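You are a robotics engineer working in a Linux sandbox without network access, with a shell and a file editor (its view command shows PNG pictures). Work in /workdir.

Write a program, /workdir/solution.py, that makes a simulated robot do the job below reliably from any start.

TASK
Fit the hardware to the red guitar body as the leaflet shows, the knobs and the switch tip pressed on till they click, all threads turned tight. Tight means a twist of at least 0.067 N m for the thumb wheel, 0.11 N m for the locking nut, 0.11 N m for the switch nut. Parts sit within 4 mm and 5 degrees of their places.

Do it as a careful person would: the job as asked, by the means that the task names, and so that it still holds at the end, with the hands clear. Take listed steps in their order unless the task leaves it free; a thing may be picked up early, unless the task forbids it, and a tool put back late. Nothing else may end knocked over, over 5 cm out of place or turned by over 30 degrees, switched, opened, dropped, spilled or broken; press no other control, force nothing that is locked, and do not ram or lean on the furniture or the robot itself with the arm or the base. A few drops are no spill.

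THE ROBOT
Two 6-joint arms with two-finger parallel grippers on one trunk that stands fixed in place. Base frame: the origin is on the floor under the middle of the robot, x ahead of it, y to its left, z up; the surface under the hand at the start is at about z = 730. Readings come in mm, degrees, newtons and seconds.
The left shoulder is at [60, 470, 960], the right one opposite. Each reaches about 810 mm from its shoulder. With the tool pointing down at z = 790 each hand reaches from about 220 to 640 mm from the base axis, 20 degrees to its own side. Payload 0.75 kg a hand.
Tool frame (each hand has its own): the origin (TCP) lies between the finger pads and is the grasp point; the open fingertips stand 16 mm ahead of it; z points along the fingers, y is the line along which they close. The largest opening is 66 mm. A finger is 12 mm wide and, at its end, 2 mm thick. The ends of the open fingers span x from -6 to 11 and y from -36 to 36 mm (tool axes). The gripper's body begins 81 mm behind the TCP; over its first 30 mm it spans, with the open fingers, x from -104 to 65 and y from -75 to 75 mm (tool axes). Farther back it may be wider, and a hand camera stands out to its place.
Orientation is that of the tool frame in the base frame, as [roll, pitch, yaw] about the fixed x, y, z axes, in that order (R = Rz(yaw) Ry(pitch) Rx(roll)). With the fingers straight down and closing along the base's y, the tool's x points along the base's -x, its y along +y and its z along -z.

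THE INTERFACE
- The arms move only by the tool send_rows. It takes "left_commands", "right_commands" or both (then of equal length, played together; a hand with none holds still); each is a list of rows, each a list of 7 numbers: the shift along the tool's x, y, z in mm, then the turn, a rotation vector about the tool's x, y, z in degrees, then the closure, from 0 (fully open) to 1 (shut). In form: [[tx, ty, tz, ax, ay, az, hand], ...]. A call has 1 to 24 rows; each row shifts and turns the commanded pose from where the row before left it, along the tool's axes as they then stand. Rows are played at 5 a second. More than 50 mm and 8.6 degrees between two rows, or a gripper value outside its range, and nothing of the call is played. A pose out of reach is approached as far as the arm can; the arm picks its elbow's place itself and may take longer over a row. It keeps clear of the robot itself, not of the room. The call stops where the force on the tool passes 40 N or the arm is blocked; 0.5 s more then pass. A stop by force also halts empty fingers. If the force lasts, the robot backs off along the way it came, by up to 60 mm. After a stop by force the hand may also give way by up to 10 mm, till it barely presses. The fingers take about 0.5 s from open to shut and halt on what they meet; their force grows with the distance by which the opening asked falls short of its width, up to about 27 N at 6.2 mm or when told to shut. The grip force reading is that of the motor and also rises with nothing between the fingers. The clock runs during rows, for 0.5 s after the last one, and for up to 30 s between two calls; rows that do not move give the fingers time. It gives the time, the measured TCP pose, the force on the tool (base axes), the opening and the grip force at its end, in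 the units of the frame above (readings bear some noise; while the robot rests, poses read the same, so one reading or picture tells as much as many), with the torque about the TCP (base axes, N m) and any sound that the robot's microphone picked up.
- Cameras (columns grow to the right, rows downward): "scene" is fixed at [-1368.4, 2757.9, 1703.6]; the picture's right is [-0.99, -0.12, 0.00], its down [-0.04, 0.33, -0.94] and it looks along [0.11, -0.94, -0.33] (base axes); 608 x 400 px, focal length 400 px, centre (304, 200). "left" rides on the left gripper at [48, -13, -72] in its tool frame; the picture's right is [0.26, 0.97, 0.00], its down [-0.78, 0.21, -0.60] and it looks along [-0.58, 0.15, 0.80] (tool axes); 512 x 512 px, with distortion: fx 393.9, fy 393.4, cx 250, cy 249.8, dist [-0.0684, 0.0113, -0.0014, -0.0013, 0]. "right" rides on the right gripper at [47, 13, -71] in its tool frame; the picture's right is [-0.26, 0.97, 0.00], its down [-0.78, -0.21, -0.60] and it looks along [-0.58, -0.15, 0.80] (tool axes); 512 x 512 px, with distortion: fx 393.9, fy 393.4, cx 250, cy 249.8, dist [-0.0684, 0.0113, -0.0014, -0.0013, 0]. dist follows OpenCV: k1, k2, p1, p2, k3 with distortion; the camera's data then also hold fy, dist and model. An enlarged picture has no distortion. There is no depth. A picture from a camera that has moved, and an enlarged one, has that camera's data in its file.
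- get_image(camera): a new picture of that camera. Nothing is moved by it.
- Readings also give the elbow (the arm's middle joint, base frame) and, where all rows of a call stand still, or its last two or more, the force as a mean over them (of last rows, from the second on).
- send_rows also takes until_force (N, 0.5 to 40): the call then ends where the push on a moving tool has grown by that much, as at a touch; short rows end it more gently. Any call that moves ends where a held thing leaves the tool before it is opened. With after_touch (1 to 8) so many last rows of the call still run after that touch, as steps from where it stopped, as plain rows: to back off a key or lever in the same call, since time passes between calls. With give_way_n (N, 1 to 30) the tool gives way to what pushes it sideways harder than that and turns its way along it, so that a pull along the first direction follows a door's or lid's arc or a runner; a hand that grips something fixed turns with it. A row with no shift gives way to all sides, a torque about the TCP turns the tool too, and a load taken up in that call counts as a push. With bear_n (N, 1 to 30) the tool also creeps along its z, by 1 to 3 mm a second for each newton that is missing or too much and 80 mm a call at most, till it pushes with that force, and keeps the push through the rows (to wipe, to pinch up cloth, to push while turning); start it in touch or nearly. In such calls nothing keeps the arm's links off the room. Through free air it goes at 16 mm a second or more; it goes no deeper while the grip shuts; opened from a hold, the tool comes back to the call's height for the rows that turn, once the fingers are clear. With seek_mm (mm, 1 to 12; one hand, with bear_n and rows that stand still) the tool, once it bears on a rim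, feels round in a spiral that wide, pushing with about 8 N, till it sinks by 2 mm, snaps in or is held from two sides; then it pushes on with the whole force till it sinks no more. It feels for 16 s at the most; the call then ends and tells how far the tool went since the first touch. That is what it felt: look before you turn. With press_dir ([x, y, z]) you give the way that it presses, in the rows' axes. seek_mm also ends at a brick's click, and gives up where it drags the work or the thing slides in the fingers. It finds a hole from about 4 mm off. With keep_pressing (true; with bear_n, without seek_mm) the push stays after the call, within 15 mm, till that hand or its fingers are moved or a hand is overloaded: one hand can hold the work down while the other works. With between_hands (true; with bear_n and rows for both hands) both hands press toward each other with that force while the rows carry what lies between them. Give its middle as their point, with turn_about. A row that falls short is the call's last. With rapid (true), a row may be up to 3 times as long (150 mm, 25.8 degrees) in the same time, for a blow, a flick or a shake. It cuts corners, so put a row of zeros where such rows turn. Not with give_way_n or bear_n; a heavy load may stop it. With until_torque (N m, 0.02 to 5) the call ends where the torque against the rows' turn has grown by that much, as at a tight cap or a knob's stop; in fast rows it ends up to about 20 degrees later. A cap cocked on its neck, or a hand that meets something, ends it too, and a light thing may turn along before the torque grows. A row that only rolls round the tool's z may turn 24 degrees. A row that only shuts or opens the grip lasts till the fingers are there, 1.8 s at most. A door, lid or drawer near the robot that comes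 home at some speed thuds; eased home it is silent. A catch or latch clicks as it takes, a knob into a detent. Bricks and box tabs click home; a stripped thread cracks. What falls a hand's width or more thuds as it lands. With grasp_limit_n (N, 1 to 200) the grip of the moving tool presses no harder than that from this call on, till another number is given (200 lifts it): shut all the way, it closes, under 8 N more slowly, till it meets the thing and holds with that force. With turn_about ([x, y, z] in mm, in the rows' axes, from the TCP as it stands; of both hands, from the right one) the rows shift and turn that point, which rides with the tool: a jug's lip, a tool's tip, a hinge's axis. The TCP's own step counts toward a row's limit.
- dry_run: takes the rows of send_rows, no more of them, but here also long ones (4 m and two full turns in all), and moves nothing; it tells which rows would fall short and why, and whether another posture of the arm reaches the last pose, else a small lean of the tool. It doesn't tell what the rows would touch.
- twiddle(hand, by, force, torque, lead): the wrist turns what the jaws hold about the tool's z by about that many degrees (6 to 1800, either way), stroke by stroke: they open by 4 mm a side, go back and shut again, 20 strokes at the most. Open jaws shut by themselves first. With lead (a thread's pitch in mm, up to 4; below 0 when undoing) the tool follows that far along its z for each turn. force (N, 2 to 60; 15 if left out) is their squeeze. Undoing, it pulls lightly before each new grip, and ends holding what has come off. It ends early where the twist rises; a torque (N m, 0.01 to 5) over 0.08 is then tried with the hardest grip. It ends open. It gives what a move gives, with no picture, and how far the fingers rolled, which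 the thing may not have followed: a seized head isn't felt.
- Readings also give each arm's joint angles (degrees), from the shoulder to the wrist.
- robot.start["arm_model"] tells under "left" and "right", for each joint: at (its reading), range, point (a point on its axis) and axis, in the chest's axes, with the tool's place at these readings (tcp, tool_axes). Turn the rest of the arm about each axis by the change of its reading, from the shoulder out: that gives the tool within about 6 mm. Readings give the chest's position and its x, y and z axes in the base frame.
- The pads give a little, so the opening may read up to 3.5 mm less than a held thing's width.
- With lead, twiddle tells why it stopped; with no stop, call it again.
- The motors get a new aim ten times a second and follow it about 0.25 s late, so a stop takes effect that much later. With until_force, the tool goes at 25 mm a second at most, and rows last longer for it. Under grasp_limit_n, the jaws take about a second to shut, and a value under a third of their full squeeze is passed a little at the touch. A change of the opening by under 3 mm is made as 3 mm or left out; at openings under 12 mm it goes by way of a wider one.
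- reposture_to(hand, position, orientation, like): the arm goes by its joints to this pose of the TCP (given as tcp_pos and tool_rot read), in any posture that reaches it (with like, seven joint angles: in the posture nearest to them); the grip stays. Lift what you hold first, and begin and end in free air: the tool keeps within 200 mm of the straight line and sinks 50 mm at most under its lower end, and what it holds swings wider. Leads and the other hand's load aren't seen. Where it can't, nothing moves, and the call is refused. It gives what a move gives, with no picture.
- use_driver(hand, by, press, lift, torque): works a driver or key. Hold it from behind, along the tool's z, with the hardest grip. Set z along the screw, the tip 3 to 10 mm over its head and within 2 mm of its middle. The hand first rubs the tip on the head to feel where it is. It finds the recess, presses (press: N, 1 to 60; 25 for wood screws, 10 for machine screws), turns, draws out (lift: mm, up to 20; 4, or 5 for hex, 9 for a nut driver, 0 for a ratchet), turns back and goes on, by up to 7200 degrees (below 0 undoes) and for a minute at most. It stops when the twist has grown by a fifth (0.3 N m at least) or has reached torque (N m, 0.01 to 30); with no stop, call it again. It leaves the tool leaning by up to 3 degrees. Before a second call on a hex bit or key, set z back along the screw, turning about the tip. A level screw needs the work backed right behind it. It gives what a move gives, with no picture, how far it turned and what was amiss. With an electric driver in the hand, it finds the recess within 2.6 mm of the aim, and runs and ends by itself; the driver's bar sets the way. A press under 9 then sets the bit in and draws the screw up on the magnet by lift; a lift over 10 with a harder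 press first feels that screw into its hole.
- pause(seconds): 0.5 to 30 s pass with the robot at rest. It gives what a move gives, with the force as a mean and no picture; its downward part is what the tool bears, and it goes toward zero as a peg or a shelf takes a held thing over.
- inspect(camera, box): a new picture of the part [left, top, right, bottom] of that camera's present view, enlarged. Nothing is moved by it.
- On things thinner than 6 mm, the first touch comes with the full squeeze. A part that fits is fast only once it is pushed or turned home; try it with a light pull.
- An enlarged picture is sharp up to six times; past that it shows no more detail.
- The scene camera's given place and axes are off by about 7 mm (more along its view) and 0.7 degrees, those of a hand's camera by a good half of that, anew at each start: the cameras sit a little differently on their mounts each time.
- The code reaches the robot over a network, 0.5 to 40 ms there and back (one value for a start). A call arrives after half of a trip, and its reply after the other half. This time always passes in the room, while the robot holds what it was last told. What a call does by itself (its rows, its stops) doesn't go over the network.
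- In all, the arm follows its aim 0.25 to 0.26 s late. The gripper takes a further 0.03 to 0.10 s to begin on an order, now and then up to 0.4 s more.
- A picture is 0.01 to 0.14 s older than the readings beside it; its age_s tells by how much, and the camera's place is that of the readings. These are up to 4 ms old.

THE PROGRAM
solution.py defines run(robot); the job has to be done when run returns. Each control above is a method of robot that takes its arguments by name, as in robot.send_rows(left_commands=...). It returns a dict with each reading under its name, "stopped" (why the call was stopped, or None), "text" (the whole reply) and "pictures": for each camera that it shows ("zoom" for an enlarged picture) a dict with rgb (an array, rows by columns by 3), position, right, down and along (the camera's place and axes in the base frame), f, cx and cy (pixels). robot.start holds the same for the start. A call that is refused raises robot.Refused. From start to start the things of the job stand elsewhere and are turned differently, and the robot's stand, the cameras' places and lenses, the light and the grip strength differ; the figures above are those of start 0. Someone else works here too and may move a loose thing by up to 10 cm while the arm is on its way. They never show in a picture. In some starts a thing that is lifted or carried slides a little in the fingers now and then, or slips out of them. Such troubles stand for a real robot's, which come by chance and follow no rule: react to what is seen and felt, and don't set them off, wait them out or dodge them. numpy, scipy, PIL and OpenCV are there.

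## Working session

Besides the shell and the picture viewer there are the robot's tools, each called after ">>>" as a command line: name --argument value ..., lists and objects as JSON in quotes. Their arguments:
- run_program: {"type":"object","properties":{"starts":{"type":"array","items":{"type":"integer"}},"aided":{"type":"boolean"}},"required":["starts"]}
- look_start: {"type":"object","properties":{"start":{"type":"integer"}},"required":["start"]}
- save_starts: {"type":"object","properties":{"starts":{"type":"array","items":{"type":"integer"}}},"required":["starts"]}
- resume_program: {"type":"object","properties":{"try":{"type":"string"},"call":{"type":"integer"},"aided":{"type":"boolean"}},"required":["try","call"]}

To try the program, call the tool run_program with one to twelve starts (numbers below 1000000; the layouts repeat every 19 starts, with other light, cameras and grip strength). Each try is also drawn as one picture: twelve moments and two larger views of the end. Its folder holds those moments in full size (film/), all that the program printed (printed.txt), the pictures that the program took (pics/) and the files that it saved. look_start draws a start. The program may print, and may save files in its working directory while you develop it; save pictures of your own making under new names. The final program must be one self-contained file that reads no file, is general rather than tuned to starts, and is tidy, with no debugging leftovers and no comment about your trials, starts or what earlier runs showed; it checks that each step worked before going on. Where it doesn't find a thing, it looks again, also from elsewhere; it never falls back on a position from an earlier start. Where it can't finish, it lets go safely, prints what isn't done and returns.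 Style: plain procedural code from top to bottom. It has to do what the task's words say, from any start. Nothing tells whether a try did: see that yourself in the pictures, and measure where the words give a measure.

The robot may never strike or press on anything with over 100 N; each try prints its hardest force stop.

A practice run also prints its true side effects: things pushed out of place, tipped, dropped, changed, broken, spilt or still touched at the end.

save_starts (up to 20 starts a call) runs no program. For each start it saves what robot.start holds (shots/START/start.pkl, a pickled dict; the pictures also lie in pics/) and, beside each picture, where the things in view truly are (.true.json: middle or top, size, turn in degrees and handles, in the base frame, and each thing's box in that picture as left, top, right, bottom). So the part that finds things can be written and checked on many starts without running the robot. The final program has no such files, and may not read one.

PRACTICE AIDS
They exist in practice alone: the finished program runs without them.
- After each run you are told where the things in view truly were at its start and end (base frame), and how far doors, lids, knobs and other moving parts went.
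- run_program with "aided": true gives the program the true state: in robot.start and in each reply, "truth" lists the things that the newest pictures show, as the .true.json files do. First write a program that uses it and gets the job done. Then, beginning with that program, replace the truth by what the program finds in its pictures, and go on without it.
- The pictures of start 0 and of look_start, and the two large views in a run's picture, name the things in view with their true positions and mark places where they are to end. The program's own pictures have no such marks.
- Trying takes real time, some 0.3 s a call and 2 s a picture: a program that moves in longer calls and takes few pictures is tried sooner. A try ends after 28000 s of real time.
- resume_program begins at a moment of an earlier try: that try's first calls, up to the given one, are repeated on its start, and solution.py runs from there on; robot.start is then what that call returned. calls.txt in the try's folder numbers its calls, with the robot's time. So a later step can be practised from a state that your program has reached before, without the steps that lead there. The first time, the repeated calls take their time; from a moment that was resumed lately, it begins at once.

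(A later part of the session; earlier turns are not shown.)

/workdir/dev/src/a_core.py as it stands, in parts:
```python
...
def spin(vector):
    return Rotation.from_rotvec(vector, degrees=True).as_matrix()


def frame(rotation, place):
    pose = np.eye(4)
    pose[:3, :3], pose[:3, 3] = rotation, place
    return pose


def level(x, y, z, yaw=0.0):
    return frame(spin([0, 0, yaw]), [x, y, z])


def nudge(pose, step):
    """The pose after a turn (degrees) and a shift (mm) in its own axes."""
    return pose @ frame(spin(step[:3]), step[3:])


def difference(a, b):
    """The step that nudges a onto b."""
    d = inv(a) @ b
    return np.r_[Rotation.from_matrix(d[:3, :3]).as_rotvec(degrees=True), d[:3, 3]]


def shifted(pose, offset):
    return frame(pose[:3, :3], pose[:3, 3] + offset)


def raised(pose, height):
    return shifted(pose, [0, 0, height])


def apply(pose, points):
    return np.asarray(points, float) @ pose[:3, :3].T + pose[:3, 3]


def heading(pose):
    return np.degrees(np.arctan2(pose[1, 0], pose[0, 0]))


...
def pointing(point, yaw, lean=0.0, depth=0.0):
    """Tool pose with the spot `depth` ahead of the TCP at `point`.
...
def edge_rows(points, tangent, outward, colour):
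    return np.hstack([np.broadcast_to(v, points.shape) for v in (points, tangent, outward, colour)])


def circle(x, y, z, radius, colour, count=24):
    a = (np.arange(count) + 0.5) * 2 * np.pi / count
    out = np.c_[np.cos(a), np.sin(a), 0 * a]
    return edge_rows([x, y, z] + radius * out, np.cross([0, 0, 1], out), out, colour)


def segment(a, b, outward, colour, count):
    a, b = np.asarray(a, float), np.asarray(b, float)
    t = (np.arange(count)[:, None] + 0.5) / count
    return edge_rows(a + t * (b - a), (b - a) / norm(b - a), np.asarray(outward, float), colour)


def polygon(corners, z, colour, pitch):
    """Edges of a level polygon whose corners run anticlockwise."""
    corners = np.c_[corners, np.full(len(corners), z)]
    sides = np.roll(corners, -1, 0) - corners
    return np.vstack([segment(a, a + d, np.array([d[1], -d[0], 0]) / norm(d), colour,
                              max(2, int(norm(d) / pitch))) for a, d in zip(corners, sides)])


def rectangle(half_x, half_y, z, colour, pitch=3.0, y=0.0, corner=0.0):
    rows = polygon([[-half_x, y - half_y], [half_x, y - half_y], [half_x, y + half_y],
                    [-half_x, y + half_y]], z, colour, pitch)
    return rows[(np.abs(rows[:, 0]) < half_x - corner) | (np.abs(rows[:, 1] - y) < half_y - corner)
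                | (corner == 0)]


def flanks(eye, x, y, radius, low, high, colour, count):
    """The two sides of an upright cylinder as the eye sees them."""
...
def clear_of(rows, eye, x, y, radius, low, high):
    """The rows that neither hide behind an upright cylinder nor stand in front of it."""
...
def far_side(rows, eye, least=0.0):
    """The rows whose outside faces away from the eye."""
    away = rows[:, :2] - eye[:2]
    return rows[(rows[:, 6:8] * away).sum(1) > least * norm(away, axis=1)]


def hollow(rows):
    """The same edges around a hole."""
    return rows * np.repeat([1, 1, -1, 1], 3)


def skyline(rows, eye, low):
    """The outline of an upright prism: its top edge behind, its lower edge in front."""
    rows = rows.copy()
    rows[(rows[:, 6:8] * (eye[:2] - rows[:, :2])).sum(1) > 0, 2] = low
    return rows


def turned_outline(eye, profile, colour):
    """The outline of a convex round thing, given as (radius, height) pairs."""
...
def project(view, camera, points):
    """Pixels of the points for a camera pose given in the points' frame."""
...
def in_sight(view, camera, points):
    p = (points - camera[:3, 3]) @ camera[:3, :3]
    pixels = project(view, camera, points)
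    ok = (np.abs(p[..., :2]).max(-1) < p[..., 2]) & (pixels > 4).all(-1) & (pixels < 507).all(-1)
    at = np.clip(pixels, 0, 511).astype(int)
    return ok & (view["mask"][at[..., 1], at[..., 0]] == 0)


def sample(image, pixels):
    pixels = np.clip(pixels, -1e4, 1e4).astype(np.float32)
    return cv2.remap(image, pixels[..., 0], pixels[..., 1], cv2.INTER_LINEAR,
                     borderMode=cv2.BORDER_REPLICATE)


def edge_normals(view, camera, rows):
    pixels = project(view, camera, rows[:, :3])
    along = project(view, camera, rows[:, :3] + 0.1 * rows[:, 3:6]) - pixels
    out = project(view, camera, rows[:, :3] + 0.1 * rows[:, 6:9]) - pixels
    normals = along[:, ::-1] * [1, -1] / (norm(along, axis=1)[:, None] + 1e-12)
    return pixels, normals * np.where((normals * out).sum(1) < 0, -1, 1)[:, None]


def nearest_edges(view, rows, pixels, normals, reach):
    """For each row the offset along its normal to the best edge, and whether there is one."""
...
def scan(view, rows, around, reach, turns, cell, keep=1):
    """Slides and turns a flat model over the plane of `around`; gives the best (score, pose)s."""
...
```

View /workdir/pics/m1.png

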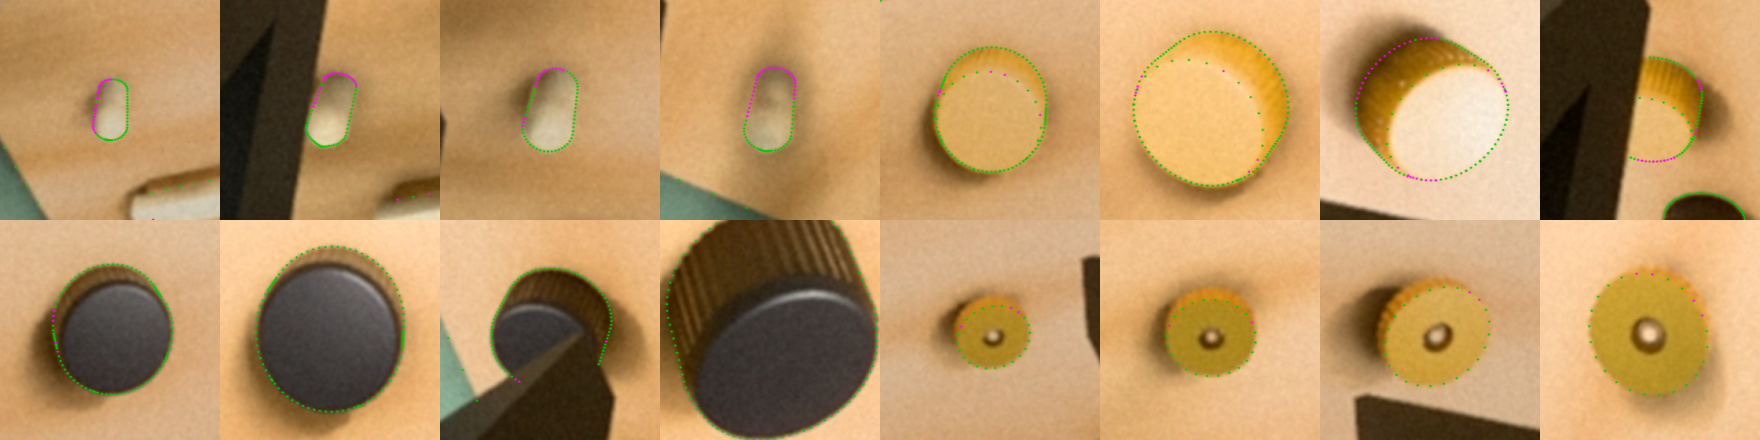

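View /workdir/pics/m2.png

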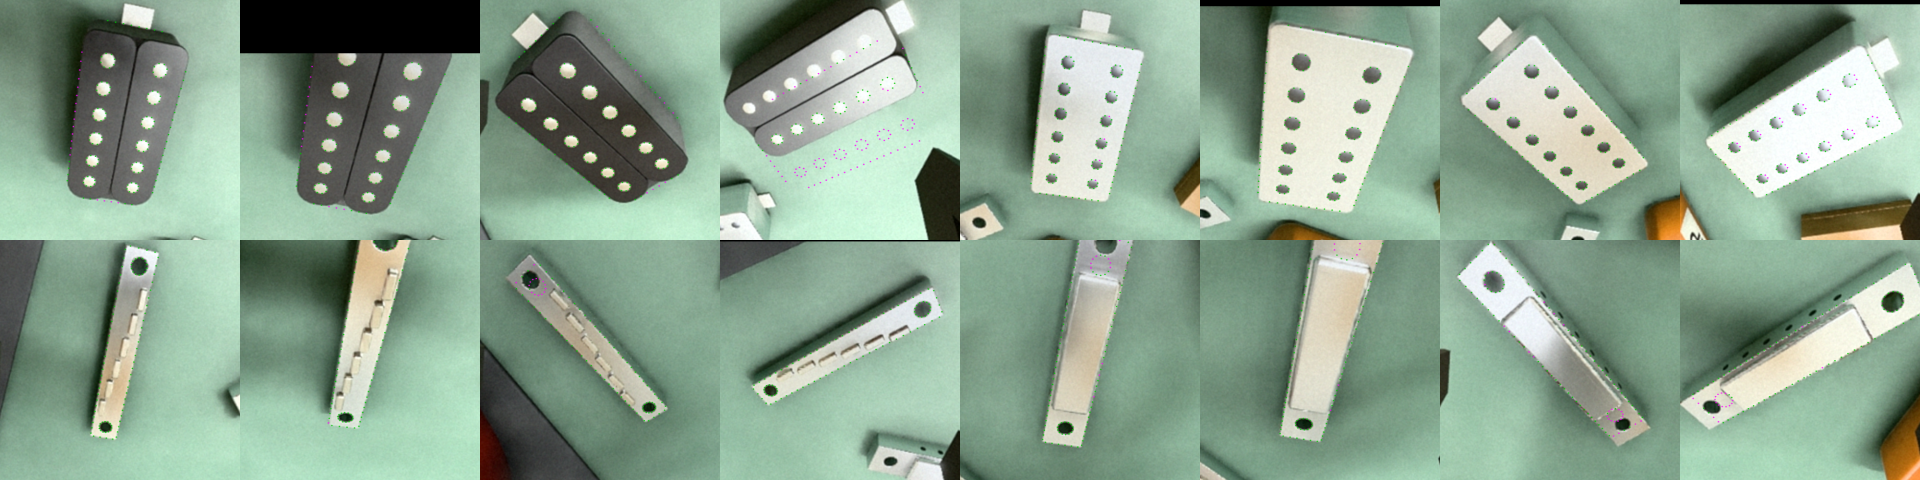

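```bash
cd /workdir/dev; cat > src/b_models.py <<'E'


# ------------------------------------------------------------------ the things of the job

POSTS = [(-37, 0), (37, 0)]
STUDS = [(-41, 46), (41, 46)]
POTS = [(-92, 12), (-128, 52), (-84, 88), (-116, 126)]
CAVITIES = [(0, -44), (0, -136)]
SWITCH = (-82, -111)
BODY_OUTLINE = np.array([
    (0, 176.7), (-24.9, 174.9), (-54.8, 171.6), (-79.6, 166.7), (-102, 159), (-124.8, 144.7),
    (-142.4, 124.6), (-153.6, 99.9), (-157.8, 75), (-156.6, 49.9), (-150.3, 24.5), (-137.6, -0.9),
    (-124.3, -25.9), (-114.2, -47.8), (-110.3, -67.5), (-114, -89.8), (-121.4, -114.6),
    (-127.5, -139.9), (-130.1, -165), (-126.7, -190.2), (-118.4, -208.8), (-106.1, -217.8),
    (-95.8, -212.7), (-87.6, -195.2), (-76.3, -178.2), (-60, -166.9), (-45.5, -172.5),
    (-36.5, -189.8), (-35, -218), (34.1, -220.6), (40.7, -201.7), (55, -192.2), (69.4, -196.8),
    (83.4, -218.2), (95.3, -240.7), (108.5, -248.4), (120.3, -240.5), (128.9, -219.9),
    (132.7, -190), (129.8, -160), (122.6, -130.1), (113.2, -100.1), (108.9, -75), (113, -50.3),
    (123.4, -25.2), (136, 0.5), (147.6, 25.5), (154, 50.1), (155.9, 75), (150.7, 99.6),
    (138.8, 123.3), (121.1, 141.6), (98.7, 157.4), (76.9, 166.2), (52.4, 172.8), (25, 175.9)])


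def finger_edges(eye, opening):
    rows = []
    for side in (-1, 1):
        y = side * opening / 2
        if side * (y - eye[1]) > 3:
            front, back = np.array([8.3, y, 15.5]), np.array([-1.6, y, 15.6])
            inner = np.array([-19.6, y + side * 4.96, -34.4])
            corner, outer = front + [0, side * 1.6, 0], np.array([18.4, y + side * 23.5, -34.5])
            rows += [segment(back + 0.08 * (inner - back), inner, [-1, -side, 0], -BRIGHT, 20),
                     segment(0.9 * front + 0.1 * back, 0.1 * front + 0.9 * back, [0, -side, 1], -BRIGHT, 12),
                     segment(corner + 0.05 * (outer - corner), corner + 0.7 * (outer - corner),
                             [1, 0, 1], -BRIGHT, 20)]
    return np.vstack(rows)


def finger_corners(opening, side):
    y = opening / 2
    corners = [(x, y + dy, z) for xs, dys, z in (((-1.6, 8.3), (0, 2), 15.6), ((-19.6, 18.4), (0, 24), -34),
                                                 ((-26, 27), (0, 45), -52)) for x in xs for dy in dys]
    return np.array(corners) * [1, side, 1]


def screw_edges(eye, x, y, flange, flange_z, radius, top):
    shank = np.vstack([flanks(eye, x, y, radius, flange_z, top, PALE, 10),
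                       far_side(circle(x, y, top, radius, PALE, 16), eye, 0.2)])
    return np.vstack([clear_of(circle(x, y, flange_z, flange, PALE), eye, x, y, radius + 0.6, flange_z, top + 1),
                      clear_of(shank, eye, x, y, flange + 0.8, flange_z, flange_z)])


def pot_edges(eye, x, y):
    a = np.radians(60 * np.arange(6))
    nut = polygon(np.c_[x + 6.6 * np.cos(a), y + 6.6 * np.sin(a)], 2, PALE, 1.6)
    return np.vstack([clear_of(nut, eye, x, y, 3.6, 2, 16),
                      clear_of(circle(x, y, 14.9, 2.95, PALE, 16), eye, x, y, 6.9, 2, 2)])


def switch_edges(eye, bare):
    x, y = SWITCH
    rows = [clear_of(circle(x, y, 26.1, 1.7, PALE, 12), eye, x, y, 6.3 if bare else 10.5, 0, 10)]
    if bare:
        rows += [flanks(eye, x, y, 6, 1, 7, PALE, 5),
                 clear_of(far_side(circle(x, y, 10.7, 5.15, PALE), eye), eye, x, y, 2.6, 10, 28)]
    return np.vstack(rows)


def body_outline():
    along = np.roll(BODY_OUTLINE, -1, 0) - np.roll(BODY_OUTLINE, 1, 0)
    along = np.c_[along, np.zeros(len(along))] / norm(along, axis=1)[:, None]
    rows = edge_rows(np.c_[BODY_OUTLINE, np.zeros(len(along))], along, np.cross(along, [0, 0, 1]), ANY)
    return rows[(np.abs(rows[:, 0]) > 40) | (rows[:, 1] > 0)]


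def body_edges(eye):
    """The edges of the body as it now is, with the parts that have been fitted."""
    taken = [part["spot"] for part in PARTS if part["fitted"]]
    rows = [body_outline()]
    rows += [rectangle(43, 20, 0, -RED, 4, y) for x, y in CAVITIES if (x, y) not in taken]
    rows += [screw_edges(eye, x, y, 5, 4.4, 2.5, 20) for x, y in POSTS if (x, y) not in taken]
    rows += [screw_edges(eye, x, y, 6.5, 3.4, 3, 23) for x, y in STUDS if (0, 46) not in taken]
    rows += [pot_edges(eye, x, y) for x, y in POTS if (x, y) not in taken]
    rows += [switch_edges(eye, SWITCH not in taken)]
    return np.vstack(rows)


def wheel_edges(eye):
    return np.vstack([circle(0, 0, 5, 9.3, ANY, 36), circle(0, 0, 5, 2.75, -BRIGHT, 12)])


def locking_nut_edges(eye):
    return circle(0, 0, 12, 8.55, BLUE, 36)


def washer_edges(eye):
    return np.vstack([skyline(circle(0, 0, 2.3, 17.5, BLUE, 40), eye, 0.4), circle(0, 0, 2.3, 6.4, -BLUE, 16)])


def switch_nut_edges(eye):
    return np.vstack([circle(0, 0, 8.1, 9.65, ANY, 30), circle(0, 0, 8.1, 6.1, -BLUE, 20)])


def knob_edges(eye):
    return np.vstack([turned_outline(eye, [(12.8, 0), (12.9, 12.5), (12, 15.6)], ANY),
                      circle(0, 0, 15.6, 12, ANY, 30)])


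def tip_edges(eye):
    return turned_outline(eye, [(4.7, 0), (5.4, 14), (4.6, 17.5), (1.8, 20.3)], BLUE)


def ring_edges(eye):
    return np.vstack([skyline(rectangle(47, 23.4, 7.2, BLUE, 3, corner=3), eye, 0.2),
                      skyline(hollow(rectangle(35.5, 19.6, 7.2, BLUE, 3, corner=2)), eye, 0.2)])


def pole_edges(colour):
    return np.vstack([circle(10.2 * (i - 2.5), y, 25, 2.45, colour, 8) for i in range(6) for y in (-9.6, 9.6)])


def open_pickup_edges(eye):
    return np.vstack([pole_edges(BRIGHT), far_side(rectangle(34.6, 19, 24.6, ANY, 3, corner=7), eye, -0.1)])


def covered_pickup_edges(eye):
    return np.vstack([pole_edges(-BRIGHT), rectangle(34.4, 18.7, 24.4, ANY, 3, corner=3)])


def bridge_edges(eye):
    return np.vstack([circle(x, 0, 9, 3.1, -BRIGHT, 18) for x in (-37, 37)] + [rectangle(43.3, 6.5, 9, ANY)])


def tailpiece_edges(eye):
    return np.vstack([circle(x, 0, 11, 3.6, -BRIGHT, 18) for x in (-41, 41)] + [rectangle(51, 9.5, 11, ANY)])


def board_edges(eye):
    rows = [rectangle(150, 110, 0, ANY, 6)]
    for part in PARTS:
        if part["slot"] is not None and part["kind"] != "switch tip" and not part["taken"]:
            rows.append(KINDS[part["kind"]]["edges"](eye - part["slot"]))
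            rows[-1][:, :3] += part["slot"]
    return np.vstack(rows)


# size: length, width and height; grip: how far the fingertips stay over the part's underside
KINDS = {
    "thumb wheel": {"edges": wheel_edges, "size": (19, 19, 5), "grip": -1.5},
    "bridge": {"edges": bridge_edges, "size": (87, 13, 12), "grip": 2.5},
    "tailpiece": {"edges": tailpiece_edges, "size": (102, 19, 15), "grip": 3.0},
    "locking nut": {"edges": locking_nut_edges, "size": (17, 17, 13.5), "grip": 5.5},
    "open-coil pickup": {"edges": open_pickup_edges, "size": (84, 38, 25), "grip": 16.0},
    "covered pickup": {"edges": covered_pickup_edges, "size": (84, 38, 25), "grip": 16.0},
    "switch washer": {"edges": washer_edges, "size": (35, 35, 2), "grip": -2.5},
    "pickup ring": {"edges": ring_edges, "size": (94, 47, 7), "grip": 0.5},
    "switch nut": {"edges": switch_nut_edges, "size": (20, 20, 8), "grip": 1.5},
    "volume knob": {"edges": knob_edges, "size": (26, 26, 16), "grip": 4.0},
    "tone knob": {"edges": knob_edges, "size": (26, 26, 16), "grip": 4.0},
    "switch tip": {"edges": tip_edges, "size": (11, 11, 20), "grip": 7.0},
}

# In the leaflet's order: kind, its spot on the body, its slot on the parts board (None: on the bench).
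STEPS = [
    ("thumb wheel", POSTS[1], (-60, 84, 8)), ("thumb wheel", POSTS[0], (-60, 28, 8)),
    ("bridge", (0, 0), None), ("tailpiece", (0, 46), None),
    ("locking nut", STUDS[1], (-60, -28, 0)), ("locking nut", STUDS[0], (-60, -84, 0)),
    ("open-coil pickup", CAVITIES[0], None), ("covered pickup", CAVITIES[1], None),
    ("switch washer", SWITCH, (0, 70, 8)),
    ("pickup ring", CAVITIES[0], (90, 50, 7)), ("pickup ring", CAVITIES[1], (90, -50, 7)),
    ("switch nut", SWITCH, (0, 0, 8)),
    ("volume knob", POTS[0], (-120, 84, 0)), ("volume knob", POTS[1], (-120, -28, 0)),
    ("tone knob", POTS[2], (-120, 28, 0)), ("tone knob", POTS[3], (-120, -84, 0)),
    ("switch tip", SWITCH, (0, -65, 0)),
]

PARTS = []
ARMS = {}
WORLD = {}
E
cat > src/c_arm.py <<'E'


# ------------------------------------------------------------------ arm model

# How far the readings may be off (degrees): five joint zeros, three sags, and the tool's own axes.
ERROR_SPREAD = np.array([0.6, 0.8, 0.8, 0.6, 0.8, 0.5, 0.5, 0.5, 0.3, 0.3, 4.0])


def chain(hand, joints):
    """Tool pose, Jacobian (base axes, per degree) and axis points for six joint angles."""
    model = ARMS[hand]["model"]
    pose, axes, points = frame(np.eye(3), WORLD["chest"]), [], []
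    for i, angle in zip((0, 1, 3, 4, 5, 6), joints):
        axis, point = np.array(model["axis"][i]) / norm(model["axis"][i]), np.array(model["point"][i])
        axes.append(pose[:3, :3] @ axis)
        points.append(apply(pose, point))
        turn = spin(axis * (angle - model["at"][i]))
        pose = pose @ frame(turn, point - turn @ point)
    pose = pose @ frame(np.array(model["tool_axes"]).T, model["tcp"])
    axes, points = np.array(axes), np.array(points)
    return pose, np.hstack([axes, np.radians(np.cross(axes, pose[:3, 3] - points))]).T, points


def read_joints(hand):
    return np.array(WORLD["reply"][hand + "_joint angles"])[[0, 1, 3, 4, 5, 6]]


def read_pose(hand):
    reply = WORLD["reply"]
    rotation = Rotation.from_euler("xyz", reply[hand + "_tool_rot"], degrees=True).as_matrix()
    return frame(rotation, reply[hand + "_tcp_pos"])


def joints_for(hand, pose):
    joints = read_joints(hand)
    for _ in range(12):
        at, jacobian, _ = chain(hand, joints)
        miss = (difference(at, pose).reshape(2, 3) @ at[:3, :3].T).ravel()
        step = np.linalg.solve(jacobian.T @ jacobian + 0.01 * np.eye(6), jacobian.T @ miss)
        joints = joints + step * min(1, 20 / (np.abs(step).max() + 1e-9))
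    return joints


def error_basis(hand, joints):
    """What each of the arm's first eight errors does to the tool, in the tool's axes."""
    pose, jacobian, points = chain(hand, joints)
    jacobian = np.kron(np.eye(2), pose[:3, :3].T) @ jacobian
    out = norm(np.vstack([points, pose[:3, 3]])[:, :2] - SHOULDER[hand], axis=1)
    levers = [(out[4] - out[1]) / 500, (out[4] - out[2]) / 300, (out[6] - out[4]) / 200]
    return np.hstack([jacobian[:, :5], jacobian[:, [1, 2, 4]] * levers])


def correction(basis, errors):
    return nudge(np.eye(4), basis @ errors[:8]) @ frame(spin(errors[8:]), np.zeros(3))


def tool_pose(hand):
    """Where the tool truly is, as far as the pictures have shown."""
    return read_pose(hand) @ correction(error_basis(hand, read_joints(hand)), ARMS[hand]["errors"])


def as_read(hand, pose):
    """The reading at which the tool truly stands at the pose."""
    return pose @ inv(correction(error_basis(hand, joints_for(hand, pose)), ARMS[hand]["errors"]))


def stretch(hand, pose):
    """Distance from the shoulder to the wrist; the arm is straight at 606."""
    return norm(apply(pose, [0, 0, -200]) - [*SHOULDER[hand], 960])


def within_reach(hand, pose, most=592.0):
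    while stretch(hand, pose) > most:
        inward = SHOULDER[hand] - apply(pose, [0, 0, -200])[:2]
        pose = shifted(pose, [*(2 * inward / norm(inward)), 0])
    return pose


def outward(hand, point):
    """The yaw that points from the shoulder to the point."""
    d = np.asarray(point)[:2] - SHOULDER[hand]
    return np.degrees(np.arctan2(d[1], d[0]))


# ------------------------------------------------------------------ moving

def call(control, **arguments):
    WORLD["reply"] = getattr(WORLD["robot"], control)(**arguments)
    return WORLD["reply"]


def line(start, end, step=40.0, turn=7.5):
    d = difference(start, end)
    count = max(1, int(np.ceil(max(norm(d[3:]) / step, norm(d[:3]) / turn))))
    return [nudge(start, d * i / count) for i in range(1, count + 1)]


def play(paths, **options):
    """Sends paths of equal length, one for each hand; tells whether they ran to their end."""
    for first in range(0, len(next(iter(paths.values()))), 24):
        commands = {}
        for hand, path in paths.items():
            arm, rows = ARMS[hand], []
            for pose in path[first:first + 24]:
                d = difference(arm["aim"], pose)
                rows.append([*map(float, d[3:]), *map(float, d[:3]), float(1 - arm["opening"] / FULL_OPENING)])
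                arm["aim"] = pose
            commands[hand + "_commands"] = rows
        reply = call("send_rows", **commands, **options)
        if reply["stopped"] or any("out of reach" in key for key in reply):
            for hand in paths:
                ARMS[hand]["aim"] = read_pose(hand)
            return False
    return True


def through(hand, poses, step=40.0):
    """The path in straight lines through true poses."""
    path = [ARMS[hand]["aim"]]
    for pose in poses:
        path += line(path[-1], as_read(hand, pose), step)
    return path[1:]


def set_opening(hand, opening, **options):
    ARMS[hand]["opening"] = float(np.clip(opening, 0, FULL_OPENING))
    play({hand: [ARMS[hand]["aim"]]}, **options)


def lower(hand, pose, before=(), rise=30.0, **options):
    """Comes down on a pose, always in the same way, so that the joints' friction acts alike.

    The reading is then taken as the commanded pose, so a second stroke makes up for the first one's lag.
    """
    side = spin([0, 0, outward(hand, pose[:3, 3])]) @ [0, 7, 0]
    top = within_reach(hand, shifted(raised(pose, rise), side), 601)
    path = through(hand, [*before, top, raised(pose, 0.5 * rise)])
    path += line(path[-1], as_read(hand, pose), 0.26 * rise)
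    done = play({hand: path + path[-1:]}, **options)
    ARMS[hand]["aim"] = read_pose(hand)
    return done


def settle(hand, pose, tolerance, rise=30.0, strokes=5):
    for _ in range(strokes):
        lower(hand, pose, rise=rise)
        miss = difference(pose, tool_pose(hand))
        if norm(miss[3:5]) < tolerance and abs(miss[5]) < 2 * tolerance and norm(miss[:3]) < 1.5:
            return True
    return False


def travel(hand, pose, height=885.0):
    """Goes up, across and down to a pose."""
    here = tool_pose(hand)
    way = []
    if norm(here[:2, 3] - pose[:2, 3]) > 30:
        way = [within_reach(hand, raised(p, max(0, height - p[2, 3])), 598) for p in (here, raised(pose, 30))]
    return lower(hand, pose, way)


def rise(hand, height, step=20.0):
    """Lifts the tool straight up; it trails its command by up to 20 mm."""
    aim = ARMS[hand]["aim"]
    return play({hand: line(aim, within_reach(hand, raised(aim, height), 602), step)})


# ------------------------------------------------------------------ looking

def cover(view, points):
    """Masks out the convex thing with these corners."""
    ahead = (points - view["camera"][:3, 3]) @ view["camera"][:3, 2] > 3
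    pixels = np.int32(np.clip(project(view, view["camera"], points[ahead]), -5000, 5000))
    hull = cv2.convexHull(pixels)
    cv2.fillConvexPoly(view["mask"], hull, 1)
    cv2.polylines(view["mask"], [hull], True, 1, 9)


def look(hand, fingers_too=False):
    arm = ARMS[hand]
    picture = WORLD["robot"].get_image(camera=hand)["pictures"][hand]
    view = {key: picture[key] for key in ("f", "fy", "cx", "cy", "dist")}
    view.update(hand=hand, read=read_pose(hand), basis=error_basis(hand, read_joints(hand)),
                tool=tool_pose(hand), opening=WORLD["reply"][hand + "_opening"],
                image=cv2.GaussianBlur(np.float32(picture["rgb"]), (0, 0), 0.8),
                mask=np.zeros((512, 512), np.uint8))
    view["camera"] = view["tool"] @ arm["mount"]
    if not fingers_too:
        for side in (-1, 1):
            cover(view, apply(view["tool"], finger_corners(view["opening"], side)))
    return view


def find_fingers(view):
    """The pose of the true camera mount's error, from the fingers' edges."""
    mount = ARMS[view["hand"]]["mount"]
    rows = finger_edges(mount[:3, 3], view["opening"])
    rows[:, :3] = apply(inv(mount), rows[:, :3])
    rows[:, 3:9] = (rows[:, 3:9].reshape(-1, 3) @ mount[:3, :3]).reshape(-1, 6)
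    view = {**view, "camera": np.eye(4)}
    normals = edge_normals(view, np.eye(4), rows)[1]
    light = np.log(view["image"].max(-1) + 15)
    shifts = np.mgrid[-12:13, -12:13, -27:28:3].reshape(3, -1).T
    pixels = project(view, np.eye(4), rows[:, :3] + shifts[:, None])
    score = sum(np.clip(sample(light, pixels + gap * normals) - sample(light, pixels - gap * normals), 0, 0.7)
                for gap in (3, 6)).mean(1)
    guess = frame(np.eye(3), shifts[score.argmax()])
    return fit(view, lambda eye: rows, guess, [0.3, 0.3, 0.3, 20, 20, 20], (9, 6, 4, 3, 2, 2))


def calibrate_camera(hand):
    """Finds where the camera sits on the hand; tells whether the fingers were seen well."""
    information, pull, good = np.diag([11.0, 11, 11, 0.01, 0.01, 0.01]), np.zeros(6), 0
    for opening in (34, 48, 66):
        set_opening(hand, opening)
        found = find_fingers(look(hand, fingers_too=True))
        if found["share"] > 0.7:
            information = information + found["information"]
            pull += (found["information"] + np.diag([11.0, 11, 11, 0, 0, 0])) @ difference(np.eye(4), found["pose"])
            good += 1
    if good >= 2:
        ARMS[hand]["mount"] = ARMS[hand]["mount"] @ inv(nudge(np.eye(4), np.linalg.solve(information, pull)))
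    return good >= 2


def calibrate_arms():
    """Fits the arms' errors and the big things' poses to all that has been seen of them."""
    sightings, stands = WORLD["sightings"], WORLD["stands"]
    count = len(ERROR_SPREAD)

    def unpack(x):
        errors = dict(zip(HANDS, x[:2 * count].reshape(2, count)))
        return errors, [nudge(s["pose"], d) for s, d in zip(stands, x[2 * count:].reshape(-1, 6))]

    def misses(x):
        errors, poses = unpack(x)
        out = [errors[hand] / ERROR_SPREAD for hand in HANDS]
        for stand, pose in zip(stands, poses):
            out.append([*(pose[:2, 2] / np.radians(stand["tilt"])), (pose[2, 3] - stand["z"]) / (5 * stand["tilt"])])
        for s in sightings:
            seen = s["read"] @ correction(s["basis"], errors[s["hand"]]) @ s["in_tool"]
            out.append(s["weight"] @ difference(seen, poses[s["stand"]]))
        return np.concatenate(out)

    start = np.r_[ARMS["left"]["errors"], ARMS["right"]["errors"], np.zeros(6 * len(stands))]
    errors, poses = unpack(least_squares(misses, start, loss="soft_l1", f_scale=2, max_nfev=8).x)
    for hand in HANDS:
        ARMS[hand]["errors"] = errors[hand]
    for stand, pose in zip(stands, poses):
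        stand["pose"] = pose


def note_sighting(view, name, found):
    """Files a good view of the body or the board; a thing that has moved begins a new stand."""
    thing = WORLD[name]
    if thing["stand"] is None:
        thing["stand"] = len(WORLD["stands"])
        WORLD["stands"].append({"pose": found["pose"], "z": thing["z"], "tilt": thing["tilt"]})
    doubt = inv(found["information"] + 1e-4 * np.eye(6)) + np.diag([0.05] * 3 + [0.25] * 3) ** 2
    WORLD["sightings"].append({"hand": view["hand"], "read": view["read"], "basis": view["basis"],
                               "in_tool": inv(view["tool"]) @ found["pose"], "stand": thing["stand"],
                               "weight": np.linalg.cholesky(inv(doubt)).T})
    calibrate_arms()
    thing["pose"] = WORLD["stands"][thing["stand"]]["pose"]


def viewpoint(hand, point, distance, yaw, lean=0.0):
    """A tool pose from which the point lies between the open fingers in the picture."""
    pose = pointing(point, yaw, lean)
    ray = np.array([-0.42, 0, 0.91])
    return within_reach(hand, pose @ frame(np.eye(3), -np.array([47, 0, -71]) - distance * ray), 585)


def begin(robot):
    start = robot.start
    WORLD.clear()
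    WORLD.update(robot=robot, reply=start, chest=np.array(start["chest position"], float), sightings=[], stands=[],
                 body={"edges": body_edges, "z": BODY_Z, "tilt": 0.15, "stand": None, "pose": None},
                 board={"edges": board_edges, "z": BOARD_Z, "tilt": 0.15, "stand": None, "pose": None})
    PARTS[:] = [{"kind": kind, "spot": spot, "slot": slot and np.array(slot, float), "pose": None,
                 "taken": False, "fitted": False} for kind, spot, slot in STEPS]
    for hand in HANDS:
        picture = start["pictures"][hand]
        axes = Rotation.from_matrix(np.array([picture["right"], picture["down"], picture["along"]]).T).as_matrix()
        ARMS[hand] = {"model": start["arm_model"][hand], "errors": np.zeros(len(ERROR_SPREAD)),
                      "mount": inv(read_pose(hand)) @ frame(axes, picture["position"]),
                      "aim": read_pose(hand), "opening": FULL_OPENING, "holds": None}
E
cat > src/d_find.py <<'E'


# ------------------------------------------------------------------ finding the body and the board

def sight(view, name, around, reach, turns):
    """Searches a view for the body or the board; gives the fit, or None."""
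    edges = WORLD[name]["edges"]
    rows = edges(apply(inv(around), view["camera"][:3, 3]))
    rows = rows[rows[:, 2] < 5] if name == "body" else rows[rows[:, 2] > 8][::2]
    best = None
    for _, guess in scan(view, rows, around, reach, turns, 2.5, 3):
        found = fit(view, edges, guess, [1.5, 1.5, 4, 10, 10, 6], (12, 9, 7, 5, 4, 3, 2, 2))
        if found["count"] > 90 and found["share"] > 0.62 and (best is None or found["share"] > best["share"]):
            best = found
    return best
E
cat > src/z_dev.py <<'E'


# ================================================================== development only
import pickle, os, sys, time
np.set_printoptions(precision=2, suppress=True, linewidth=220)
DEV = {"n": 0, "k": 0, "log": None, "views": []}
def dlog(*a):
    if DEV["log"] is None: DEV["log"] = open("dev.txt", "w")
    print(*a, file=DEV["log"]); DEV["log"].flush()
class Spy:
    def __init__(self, robot): self.r = robot; self.start = robot.start; self.Refused = robot.Refused
    def __getattr__(self, name):
        def f(**kw):
            r = getattr(self.r, name)(**kw); DEV["n"] += 1
            if "time_s" in r and "right_tcp_pos" in r:
                hs = [h for h in HANDS if h + "_commands" in kw or kw.get("hand") == h] or ["right"]
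                ex = {k: v for k, v in r.items() if not (k.startswith(("left_", "right_", "chest")) or k in ("text", "pictures", "truth", "stopped", "time_s") or "allow a turn" in k)}
                dlog("#%d %.0fs" % (DEV["n"], r["time_s"]), name if name != "send_rows" else "", {k: v for k, v in kw.items() if "commands" not in k} or "",
                     *["%s %s F%s Mz%s o%s/%s" % (h[0], r[h + "_tcp_pos"], r[h + "_wrist_force"], r[h + "_moment"][2], r[h + "_opening"], r[h + "_finger_force"]) for h in hs], r["stopped"] or "", ex or "")
            if "pictures" in r and name == "get_image": DEV["rgb"] = r["pictures"][kw["camera"]]["rgb"]
            if "truth" in r: DEV["truth"] = r["truth"]
            return r
        return f
_look, _fit = look, fit
def look(*a, **k):
    v = _look(*a, **k); v["id"] = DEV["n"]
    pickle.dump(({k: x for k, x in v.items() if k != "image"}, cv2.imencode(".png", DEV["rgb"])[1], state()), open("v%04d.pkl" % DEV["n"], "wb"))
    return v
def fit(view, model, guess, spread, *a):
    f = _fit(view, model, guess, spread, *a)
    C = inv(f["pose"]) @ view["camera"]; E = model(C[:3, 3]); E = E[in_sight(view, C, E[:, :3])]
    im = np.uint8(view["image"][:, :, ::-1]); im[cv2.Canny(view["mask"] * 255, 50, 100) > 0] = (255, 128, 0)
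    if len(E):
        u, n = edge_normals(view, C, E); d, ok = nearest_edges(view, E, u, n, 2); ok &= np.abs(d) < 1.2
        for q, k in zip(u, ok): cv2.circle(im, (int(q[0] * 16), int(q[1] * 16)), 14, (0, 220, 0) if k else (255, 0, 255), -1, cv2.LINE_AA, 4)
    DEV["k"] += 1; name = "f%04d_%d" % (view.get("id", 0), DEV["k"]); cv2.imwrite(name + ".jpg", im)
    dlog("   ", name, model.__name__[:-6], f["count"], "%.2f" % f["share"], difference(guess, f["pose"]), f["pose"][:3, 3], "%.1f" % heading(f["pose"]))
    return f
def state():
    W = {k: v for k, v in WORLD.items() if k not in ("robot", "reply")}
    for k in ("body", "board"): W[k] = {a: b for a, b in W[k].items() if a != "edges"}
    return pickle.dumps((W, ARMS, PARTS, DEV["n"], {k: v for k, v in WORLD["reply"].items() if k != "pictures"}))
def checkpoint(name):
    open("ck_%s.pkl" % name, "wb").write(state()); dlog("== checkpoint", name, DEV["n"])
def restore(robot, blob):
    W, A, P, n, reply = pickle.loads(blob); WORLD.clear(); WORLD.update(W); ARMS.update(A); PARTS[:] = P; DEV["n"] = n
    WORLD["body"]["edges"], WORLD["board"]["edges"] = body_edges, board_edges
    WORLD["robot"], WORLD["reply"] = robot, reply
def zoom(hand, point, half, name):
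    v = {"camera": tool_pose(hand) @ ARMS[hand]["mount"], "f": 394, "fy": 394, "cx": 250, "cy": 250, "dist": [0] * 5}
    u = np.clip(project(v, v["camera"], np.asarray(point, float)), half, 511 - half).astype(int)
    p = WORLD["robot"].inspect(camera=hand, box=[int(x) for x in (u[0] - half, u[1] - half, u[0] + half, u[1] + half)])["pictures"]["zoom"]
    cv2.imwrite(name + ".png", p["rgb"][:, :, ::-1])
E
cat > build.sh <<'E'
#!/bin/bash
# build.sh [experiment.py [checkpoint.pkl]] ; with "final" the plain program
cd /workdir/dev
if [ "$1" = final ]; then cat src/[a-y]_*.py > ../solution.py; exit; fi
cat src/[a-z]_*.py > ../solution.py
if [ -n "$2" ]; then python3 -c "
import base64,sys,pickle,zlib;b=open('$2','rb').read();print('BLOB=__import__(\"zlib\").decompress(__import__(\"base64\").b64decode(\"'+base64.b64encode(zlib.compress(b)).decode()+'\"))');print('call',pickle.loads(b)[3],file=sys.stderr)" >> ../solution.py; fi
cat $1 >> ../solution.py
python3 -m pyflakes ../solution.py 2>/dev/null | grep -v "redefin\|imported but"; python3 -m py_compile ../solution.py
E
chmod +x build.sh
cat > x1.py <<'E'
def run(robot):
    begin(Spy(robot))
    for hand, y in (("left", 330), ("right", -450)):
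        travel(hand, pointing([290, y, 940], 0))
        dlog(calibrate_camera(hand), ARMS[hand]["mount"][:3, 3])
    v = look("right")
    f = sight(v, "board", level(520, -425, BOARD_Z), 130, range(-36, 37, 3)); note_sighting(v, "board", f)
    for spot, dist, yaw, lean in (((-50, 0), 260, 0, 0), ((-70, 30), 200, 60, 0), ((-60, -30), 200, -50, 0), ((40, 0), 220, 0, 15)):
        B = WORLD["board"]["pose"]
        travel("right", viewpoint("right", apply(B, [*spot, 0]), dist, yaw, lean))
        v = look("right"); f = fit(v, board_edges, B, [1.5, 1.5, 4, 10, 10, 6], (14, 10, 7, 5, 4, 3, 2, 2))
        if f["share"] < .6: f = sight(v, "board", B, 30, range(-6, 7, 3))
        note_sighting(v, "board", f); dlog(ARMS["right"]["errors"], WORLD["board"]["pose"][:3, 3])
    G = level(557, 5, BODY_Z)
    for hand, spot, dist, yaw, lean in (("left", (-40, 20), 300, -30, 0), ("left", (-60, 50), 220, 10, 0), ("left", (-60, 30), 220, -80, 0), ("left", (-20, 10), 200, -45, 20),
                                        ("right", (-20, -70), 280, 40, 0), ("right", (-20, -90), 210, 85, 0), ("right", (-20, -80), 210, 10, 10)):
        if hand == "right" and WORLD["reply"]["left_tcp_pos"][1] < 250: travel("left", pointing([290, 330, 940], 0))
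        travel(hand, viewpoint(hand, apply(G, [*spot, 0]), dist, yaw, lean))
        v = look(hand); f = sight(v, "body", G, 60, range(-15, 16, 3))
        if f: note_sighting(v, "body", f); G = WORLD["body"]["pose"]
        dlog(ARMS[hand]["errors"], G[:3, 3], heading(G))
    travel("right", pointing([290, -350, 940], 0))
    for s in WORLD["sightings"]:
        dlog(s["hand"], difference(s["read"] @ correction(s["basis"], ARMS[s["hand"]]["errors"]) @ s["in_tool"], WORLD["stands"][s["stand"]]["pose"]))
    checkpoint("cal")
E
./build.sh x1.py
```

```text
(no output)
```

>>> run_program --starts '[3]' --aided true

```text
start 3: the program ran to its end; ended at 62 s after 39 calls; force stops 0; side effects: none; picture: runs/013_start3/film.png
truly, at the start (base frame, mm): open-coil pickup middle [412.0, 274.0, 742.0], turned -54.0 degrees; pickup ring middle [602.0, -418.0, 749.0], turned -107.0 degrees; covered pickup middle [470.0, 378.0, 742.0], turned -70.0 degrees; pickup ring middle [574.0, -514.0, 749.0], turned -107.0 degrees; guitar bridge middle [620.0, 243.0, 736.0], turned -80.0 degrees; tailpiece middle [582.0, 336.0, 737.0], turned -125.0 degrees; switch washer middle [522.0, -373.0, 748.0], turned -107.0 degrees; thumb wheel middle [468.0, -342.0, 749.0], turned -107.0 degrees; locking nut middle [436.0, -450.0, 746.0], turned -107.0 degrees; thumb wheel middle [452.0, -396.0, 749.0], turned -107.0 degrees; locking nut middle [420.0, -504.0, 746.0], turned -107.0 degrees; volume knob middle [411.0, -325.0, 747.0], turned -107.0 degrees; volume knob middle [379.0, -433.0, 747.0], turned -107.0 degrees; tone knob middle [395.0, -379.0, 747.0], turned -107.0 degrees; tone knob middle [363.0, -486.0, 747.0], turned -107.0 degrees; switch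 nut middle [502.0, -440.0, 751.0], turned -107.0 degrees
truly, at the end (base frame, mm): open-coil pickup middle [412.0, 274.0, 742.0], turned -54.0 degrees; pickup ring middle [602.0, -418.0, 749.0], turned -107.0 degrees; covered pickup middle [470.0, 378.0, 742.0], turned -70.0 degrees; pickup ring middle [574.0, -514.0, 749.0], turned -107.0 degrees; switch washer middle [522.0, -373.0, 748.0], turned -107.0 degrees; thumb wheel middle [468.0, -342.0, 749.0], turned -107.0 degrees; locking nut middle [436.0, -450.0, 746.0], turned -107.0 degrees; thumb wheel middle [452.0, -396.0, 749.0], turned -107.0 degrees; volume knob middle [411.0, -325.0, 747.0], turned -107.0 degrees; volume knob middle [379.0, -433.0, 747.0], turned -107.0 degrees; tone knob middle [395.0, -379.0, 747.0], turned -107.0 degrees; tone knob middle [363.0, -486.0, 747.0], turned -107.0 degrees; switch nut middle [502.0, -440.0, 751.0], turned -107.0 degrees; switch tip middle [483.0, -502.0, 749.0], turned -107.0 degrees; valve middle [453.0, 475.0, 779.0], turned -90.0 degrees; valve holder middle [453.0, 475.0, 739.0], turned -90.0 degrees
```

```bash
cd /workdir; grep -v "^#" runs/013_start3/dev.txt | cut -c1-150; tail -3 runs/013_start3/calls.txt; ls runs/013_start3/*.jpg | head -40 | xargs -n1 basename | tr '\n' ' '
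```

```text
    f0003_1 <l 104 1.00 [ 0.13 -0.12  0.22 -0.2   0.46  0.52] [  1.8    0.46 -11.48] 0.2
    f0005_2 <l 98 0.99 [ 0.15 -0.12  0.21 -0.19  0.42  0.89] [  1.81   0.42 -11.11] 0.2
    f0007_3 <l 85 0.96 [ 0.17 -0.1   0.19 -0.19  0.49  0.77] [  1.81   0.49 -11.23] 0.2
True [ 41.61 -12.71 -64.24]
    f0010_4 <l 104 1.00 [-0.15  0.21  0.15 -0.53 -1.1   1.04] [ 1.47  2.9  10.04] 0.2
    f0012_5 <l 104 1.00 [-0.06  0.19  0.15 -0.51 -1.07  1.58] [ 1.49  2.93 10.58] 0.2
    f0014_6 <l 103 0.87 [-0.09  0.11  0.22 -0.39 -0.09 -1.46] [ 1.61  2.91 10.54] 0.2
True [ 57.49  12.79 -78.48]
    f0015_7 board 888 0.82 [ 1.16  0.15  1.42 -0.69 -1.6   2.01] [ 501.42 -423.87  741.01] -13.6
    f0015_8 board 1163 0.33 [ 1.66  0.15  1.58  2.23  3.32 -0.97] [ 475.52 -532.37  738.03] -13.4
    f0015_9 board 1107 0.39 [ 0.94  0.6   1.27  0.71 -0.93  0.32] [ 487.95 -478.59  739.32] -13.7
    f0017_10 board 1157 0.87 [-0.01  0.01 -0.08  4.8  -6.49 -0.55] [ 503.3  -434.3   738.46] -12.7
[ 2.04  0.09  0.17 -0.95 -0.01 -0.21  0.06 -0.    0.2   0.06  3.88] [ 499.92 -427.89  739.04]
    f0019_11 board 517 0.88 [ 0.03 -0.39 -0.15  0.91  0.63  0.49] [ 500.96 -427.52  739.53] -15.2
[ 0.52 -0.03  0.28 -1.28  0.06 -0.15  0.12 -0.02 -0.1  -0.08  3.82] [ 500.1  -440.06  738.87]
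    f0021_12 board 627 0.91 [ 0.26 -0.03  0.03 -0.09 -0.04 -0.05] [ 500.   -440.08  738.82] -16.4
[-0.01 -0.06  0.26 -1.29  0.19 -0.16  0.15 -0.02 -0.09 -0.16  3.81] [ 499.82 -444.24  738.92]
    f0023_13 board 499 0.85 [ 0.13  0.03  0.05 -0.08  0.52  0.03] [ 499.89 -443.72  738.95] -16.9
[-0.02  0.03  0.18 -1.28  0.19 -0.22  0.17  0.   -0.06 -0.16  3.65] [ 500.3  -443.98  738.98]
    f0025_14 body 339 0.99 [-2.37  1.21 -0.75 -3.5   0.11  3.38] [555.99   2.43 781.38] 2.2
    f0025_15 body 339 0.99 [-2.4   1.15  2.25  4.    4.94  3.38] [556.     2.44 781.38] 2.2
    f0025_16 body 365 0.15 [-1.29  1.69  3.58 -2.52  3.91  5.92] [577.4    4.15 783.92] -2.4
[-0.01  0.07  0.26 -1.98  0.5   0.03  0.1  -0.01 -0.3  -0.01 -1.85] [564.75  20.87 777.96] 4.261228022067146
    f0027_17 body 262 0.97 [-0.04  0.62  0.08 -0.91 -0.8  -1.22] [561.41  19.82 776.75] 4.3
    f0027_18 body 109 0.37 [-0.   -0.61 -1.61 -2.58  0.28 -2.18] [576.28 -33.82 775.83] 17.7
    f0027_19 body 152 0.20 [ 0.71 -1.71 -0.62 -0.56 -0.2  -7.39] [509.81 -23.48 770.65] -2.4
[ 0.    0.12  0.26 -2.55  0.38 -0.04  0.09 -0.12 -0.    0.04  2.64] [560.91  12.58 778.01] -0.16635668078728433
    f0029_20 body 371 0.98 [-0.11 -0.05 -0.04 -0.48  0.59  0.29] [560.43  13.17 778.31] -0.2
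    f0029_21 body 372 0.44 [ 1.21 -1.64 -3.88  6.53  4.48  7.05] [554.45  17.75 785.06] 1.9
    f0029_22 body 345 0.26 [ 0.84  3.06  1.6  -7.09  5.81  5.65] [581.98  16.55 783.64] -4.5
[-0.02  0.06  0.29 -2.53  0.48 -0.01  0.1  -0.11  0.04  0.04  1.95] [561.16  14.57 778.08] 0.5274442414267214
    f0031_23 body 283 0.98 [ 0.06 -0.    0.01 -3.03  1.12  0.32] [560.62  15.68 778.4 ] 0.5
    f0031_24 body 328 0.20 [-0.32  1.96  1.4   5.32 -3.35 -3.6 ] [583.63  10.88 774.44] -4.1
    f0031_25 body 339 0.25 [ 0.98  3.29  1.29 -5.19  3.98  5.01] [583.88  19.28 783.04] -4.2
[-0.03  0.52 -0.13 -2.56  0.85 -0.14 -0.1  -0.23  0.05  0.01  1.78] [561.94  14.73 778.19] 0.6984396891993577
    f0034_26 body 279 1.00 [ 0.07 -0.22 -0.84 -0.34 -3.01  1.84] [559.26   1.69 780.04] -0.1
    f0034_27 body 279 1.00 [  0.07  -0.22   5.16 -17.95   0.11   1.85] [559.26   1.69 780.05] -0.1
    f0034_28 body 279 1.00 [ 0.06 -0.23 -6.83 12.04 -1.78  1.85] [559.26   1.68 780.05] -0.1
[ 0.42  0.01  0.26 -1.18  0.15 -0.04  0.02  0.02 -0.06 -0.11  3.78] [555.47   6.18 778.36] 0.0915577827211201
    f0036_29 body 384 0.93 [ 0.31 -0.04  0.    0.06 -2.86 -0.2 ] [555.53   5.82 778.16] 0.1
    f0036_30 body 376 0.44 [ 0.24 -0.05 -5.32 11.02  0.87 -0.09] [553.83   5.7  778.28] 0.8
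    f0036_31 body 442 0.12 [ 0.79  1.09  1.57 -5.21  2.8  -2.92] [568.07   7.03 775.42] -4.3
[ 0.46 -0.11  0.28 -1.23  0.2   0.05  0.06  0.01 -0.08 -0.09  3.8 ] [554.93   5.57 778.03] 0.11552220411924544
    f0038_32 body 228 0.99 [ 0.04 -0.04  0.01 -0.19 -0.47  0.19] [554.74   5.1  778.22] 0.1
    f0038_33 body 232 0.46 [-0.56 -2.35 -5.07  7.9  -1.38 -1.19] [550.44   5.   776.85] 1.1
    f0038_34 body 219 0.23 [ 2.84 -0.96  2.23 -5.67  0.44  4.51] [566.85   4.13 782.52] -3.7
[ 0.46 -0.02  0.16 -1.27  0.25  0.01  0.07 -0.04 -0.08 -0.08  3.79] [555.03   5.4  778.08] 0.1356250138013023
right [ 0.03  0.01 -0.04  0.28  0.08 -0.33]
right [ 0.09 -0.01  0.01 -0.06  0.24 -0.04]
right [ 0.14  0.05  0.09 -0.12 -0.04 -0.01]
right [-0.16  0.01 -0.01  0.05  0.1   0.11]
right [-0.08 -0.04 -0.03  0.01 -0.33 -0.  ]
left [-0.02  0.05  0.   -0.48 -0.24 -0.05]
left [ 0.01 -0.04 -0.01  0.27  0.14  0.29]
left [ 0.04  0.01  0.04 -0.02 -0.08 -0.01]
left [ 0.1  -0.16  0.05  0.17  0.03 -0.15]
right [-0.03 -0.   -0.08  0.05 -0.04 -0.13]
right [-0.16  0.01 -0.01 -0.07 -0.12  0.27]
right [-0.05  0.04 -0.01  0.07  0.21 -0.17]
== checkpoint cal 39
37 57.9 s send_rows
38 57.9 s get_image
39 62.0 s send_rows
f0003_1.jpg f0005_2.jpg f0007_3.jpg f0010_4.jpg f0012_5.jpg f0014_6.jpg f0015_7.jpg f0015_8.jpg f0015_9.jpg f0017_10.jpg f0019_11.jpg f0021_12.jpg f0023_13.jpg f0025_14.jpg f0025_15.jpg f0025_16.jpg f0027_17.jpg f0027_18.jpg f0027_19.jpg f0029_20.jpg f0029_21.jpg f0029_22.jpg f0031_23.jpg f0031_24.jpg f0031_25.jpg f0034_26.jpg f0034_27.jpg f0034_28.jpg f0036_29.jpg f0036_30.jpg f0036_31.jpg f0038_32.jpg f0038_33.jpg f0038_34.jpg 
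```

```bash
cd /workdir/dev; cat > x2.py <<'E'
def run(robot):
    restore(Spy(robot), BLOB)
    G = WORLD["body"]["pose"]; h = "left"
    p = apply(G, [-37, 0, 7]); yaw = outward(h, p)
    ARMS[h]["opening"] = 24
    P = pointing(p, yaw, 27, FINGER_END) @ frame(np.eye(3), [-2, 0, 0])
    travel(h, raised(P, 30)); settle(h, P, 1.0)
    set_opening(h, 0)
    zoom(h, p, 120, "z1")
    D = np.array([335 - 555, -25 - 5, 0])
    for s in np.arange(1, 11) / 10:
        q = p + D * s
        play({h: through(h, [pointing(q, outward(h, q), 27 - 12 * s, FINGER_END) @ frame(np.eye(3), [-2, 0, 0])], 8)})
        dlog("   tool", tool_pose(h)[:3, 3], "lag", read_pose(h)[:3, 3] - ARMS[h]["aim"][:3, 3])
    zoom(h, apply(tool_pose(h), [0, 0, 10]), 120, "z2")
    ARMS[h]["aim"] = read_pose(h); play({h: [ARMS[h]["aim"]]})
    set_opening(h, 30); rise(h, 80); ARMS[h]["opening"] = 66
    G = shifted(G, D); WORLD["body"]["stand"] = None; WORLD["body"]["tilt"] = 2
    travel(h, viewpoint(h, apply(G, [-20, 0, 0]), 300, -60, 0))
    v = look(h); f = sight(v, "body", G, 80, range(-30, 31, 3))
    if f: note_sighting(v, "body", f); dlog(difference(level(0, 0, 0), WORLD["body"]["pose"]))
    travel("left", pointing([290, 330, 940], 0))
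    checkpoint("pulled")
E
./build.sh x2.py ../runs/013_start3/ck_cal.pkl
```

```text
call 39
```

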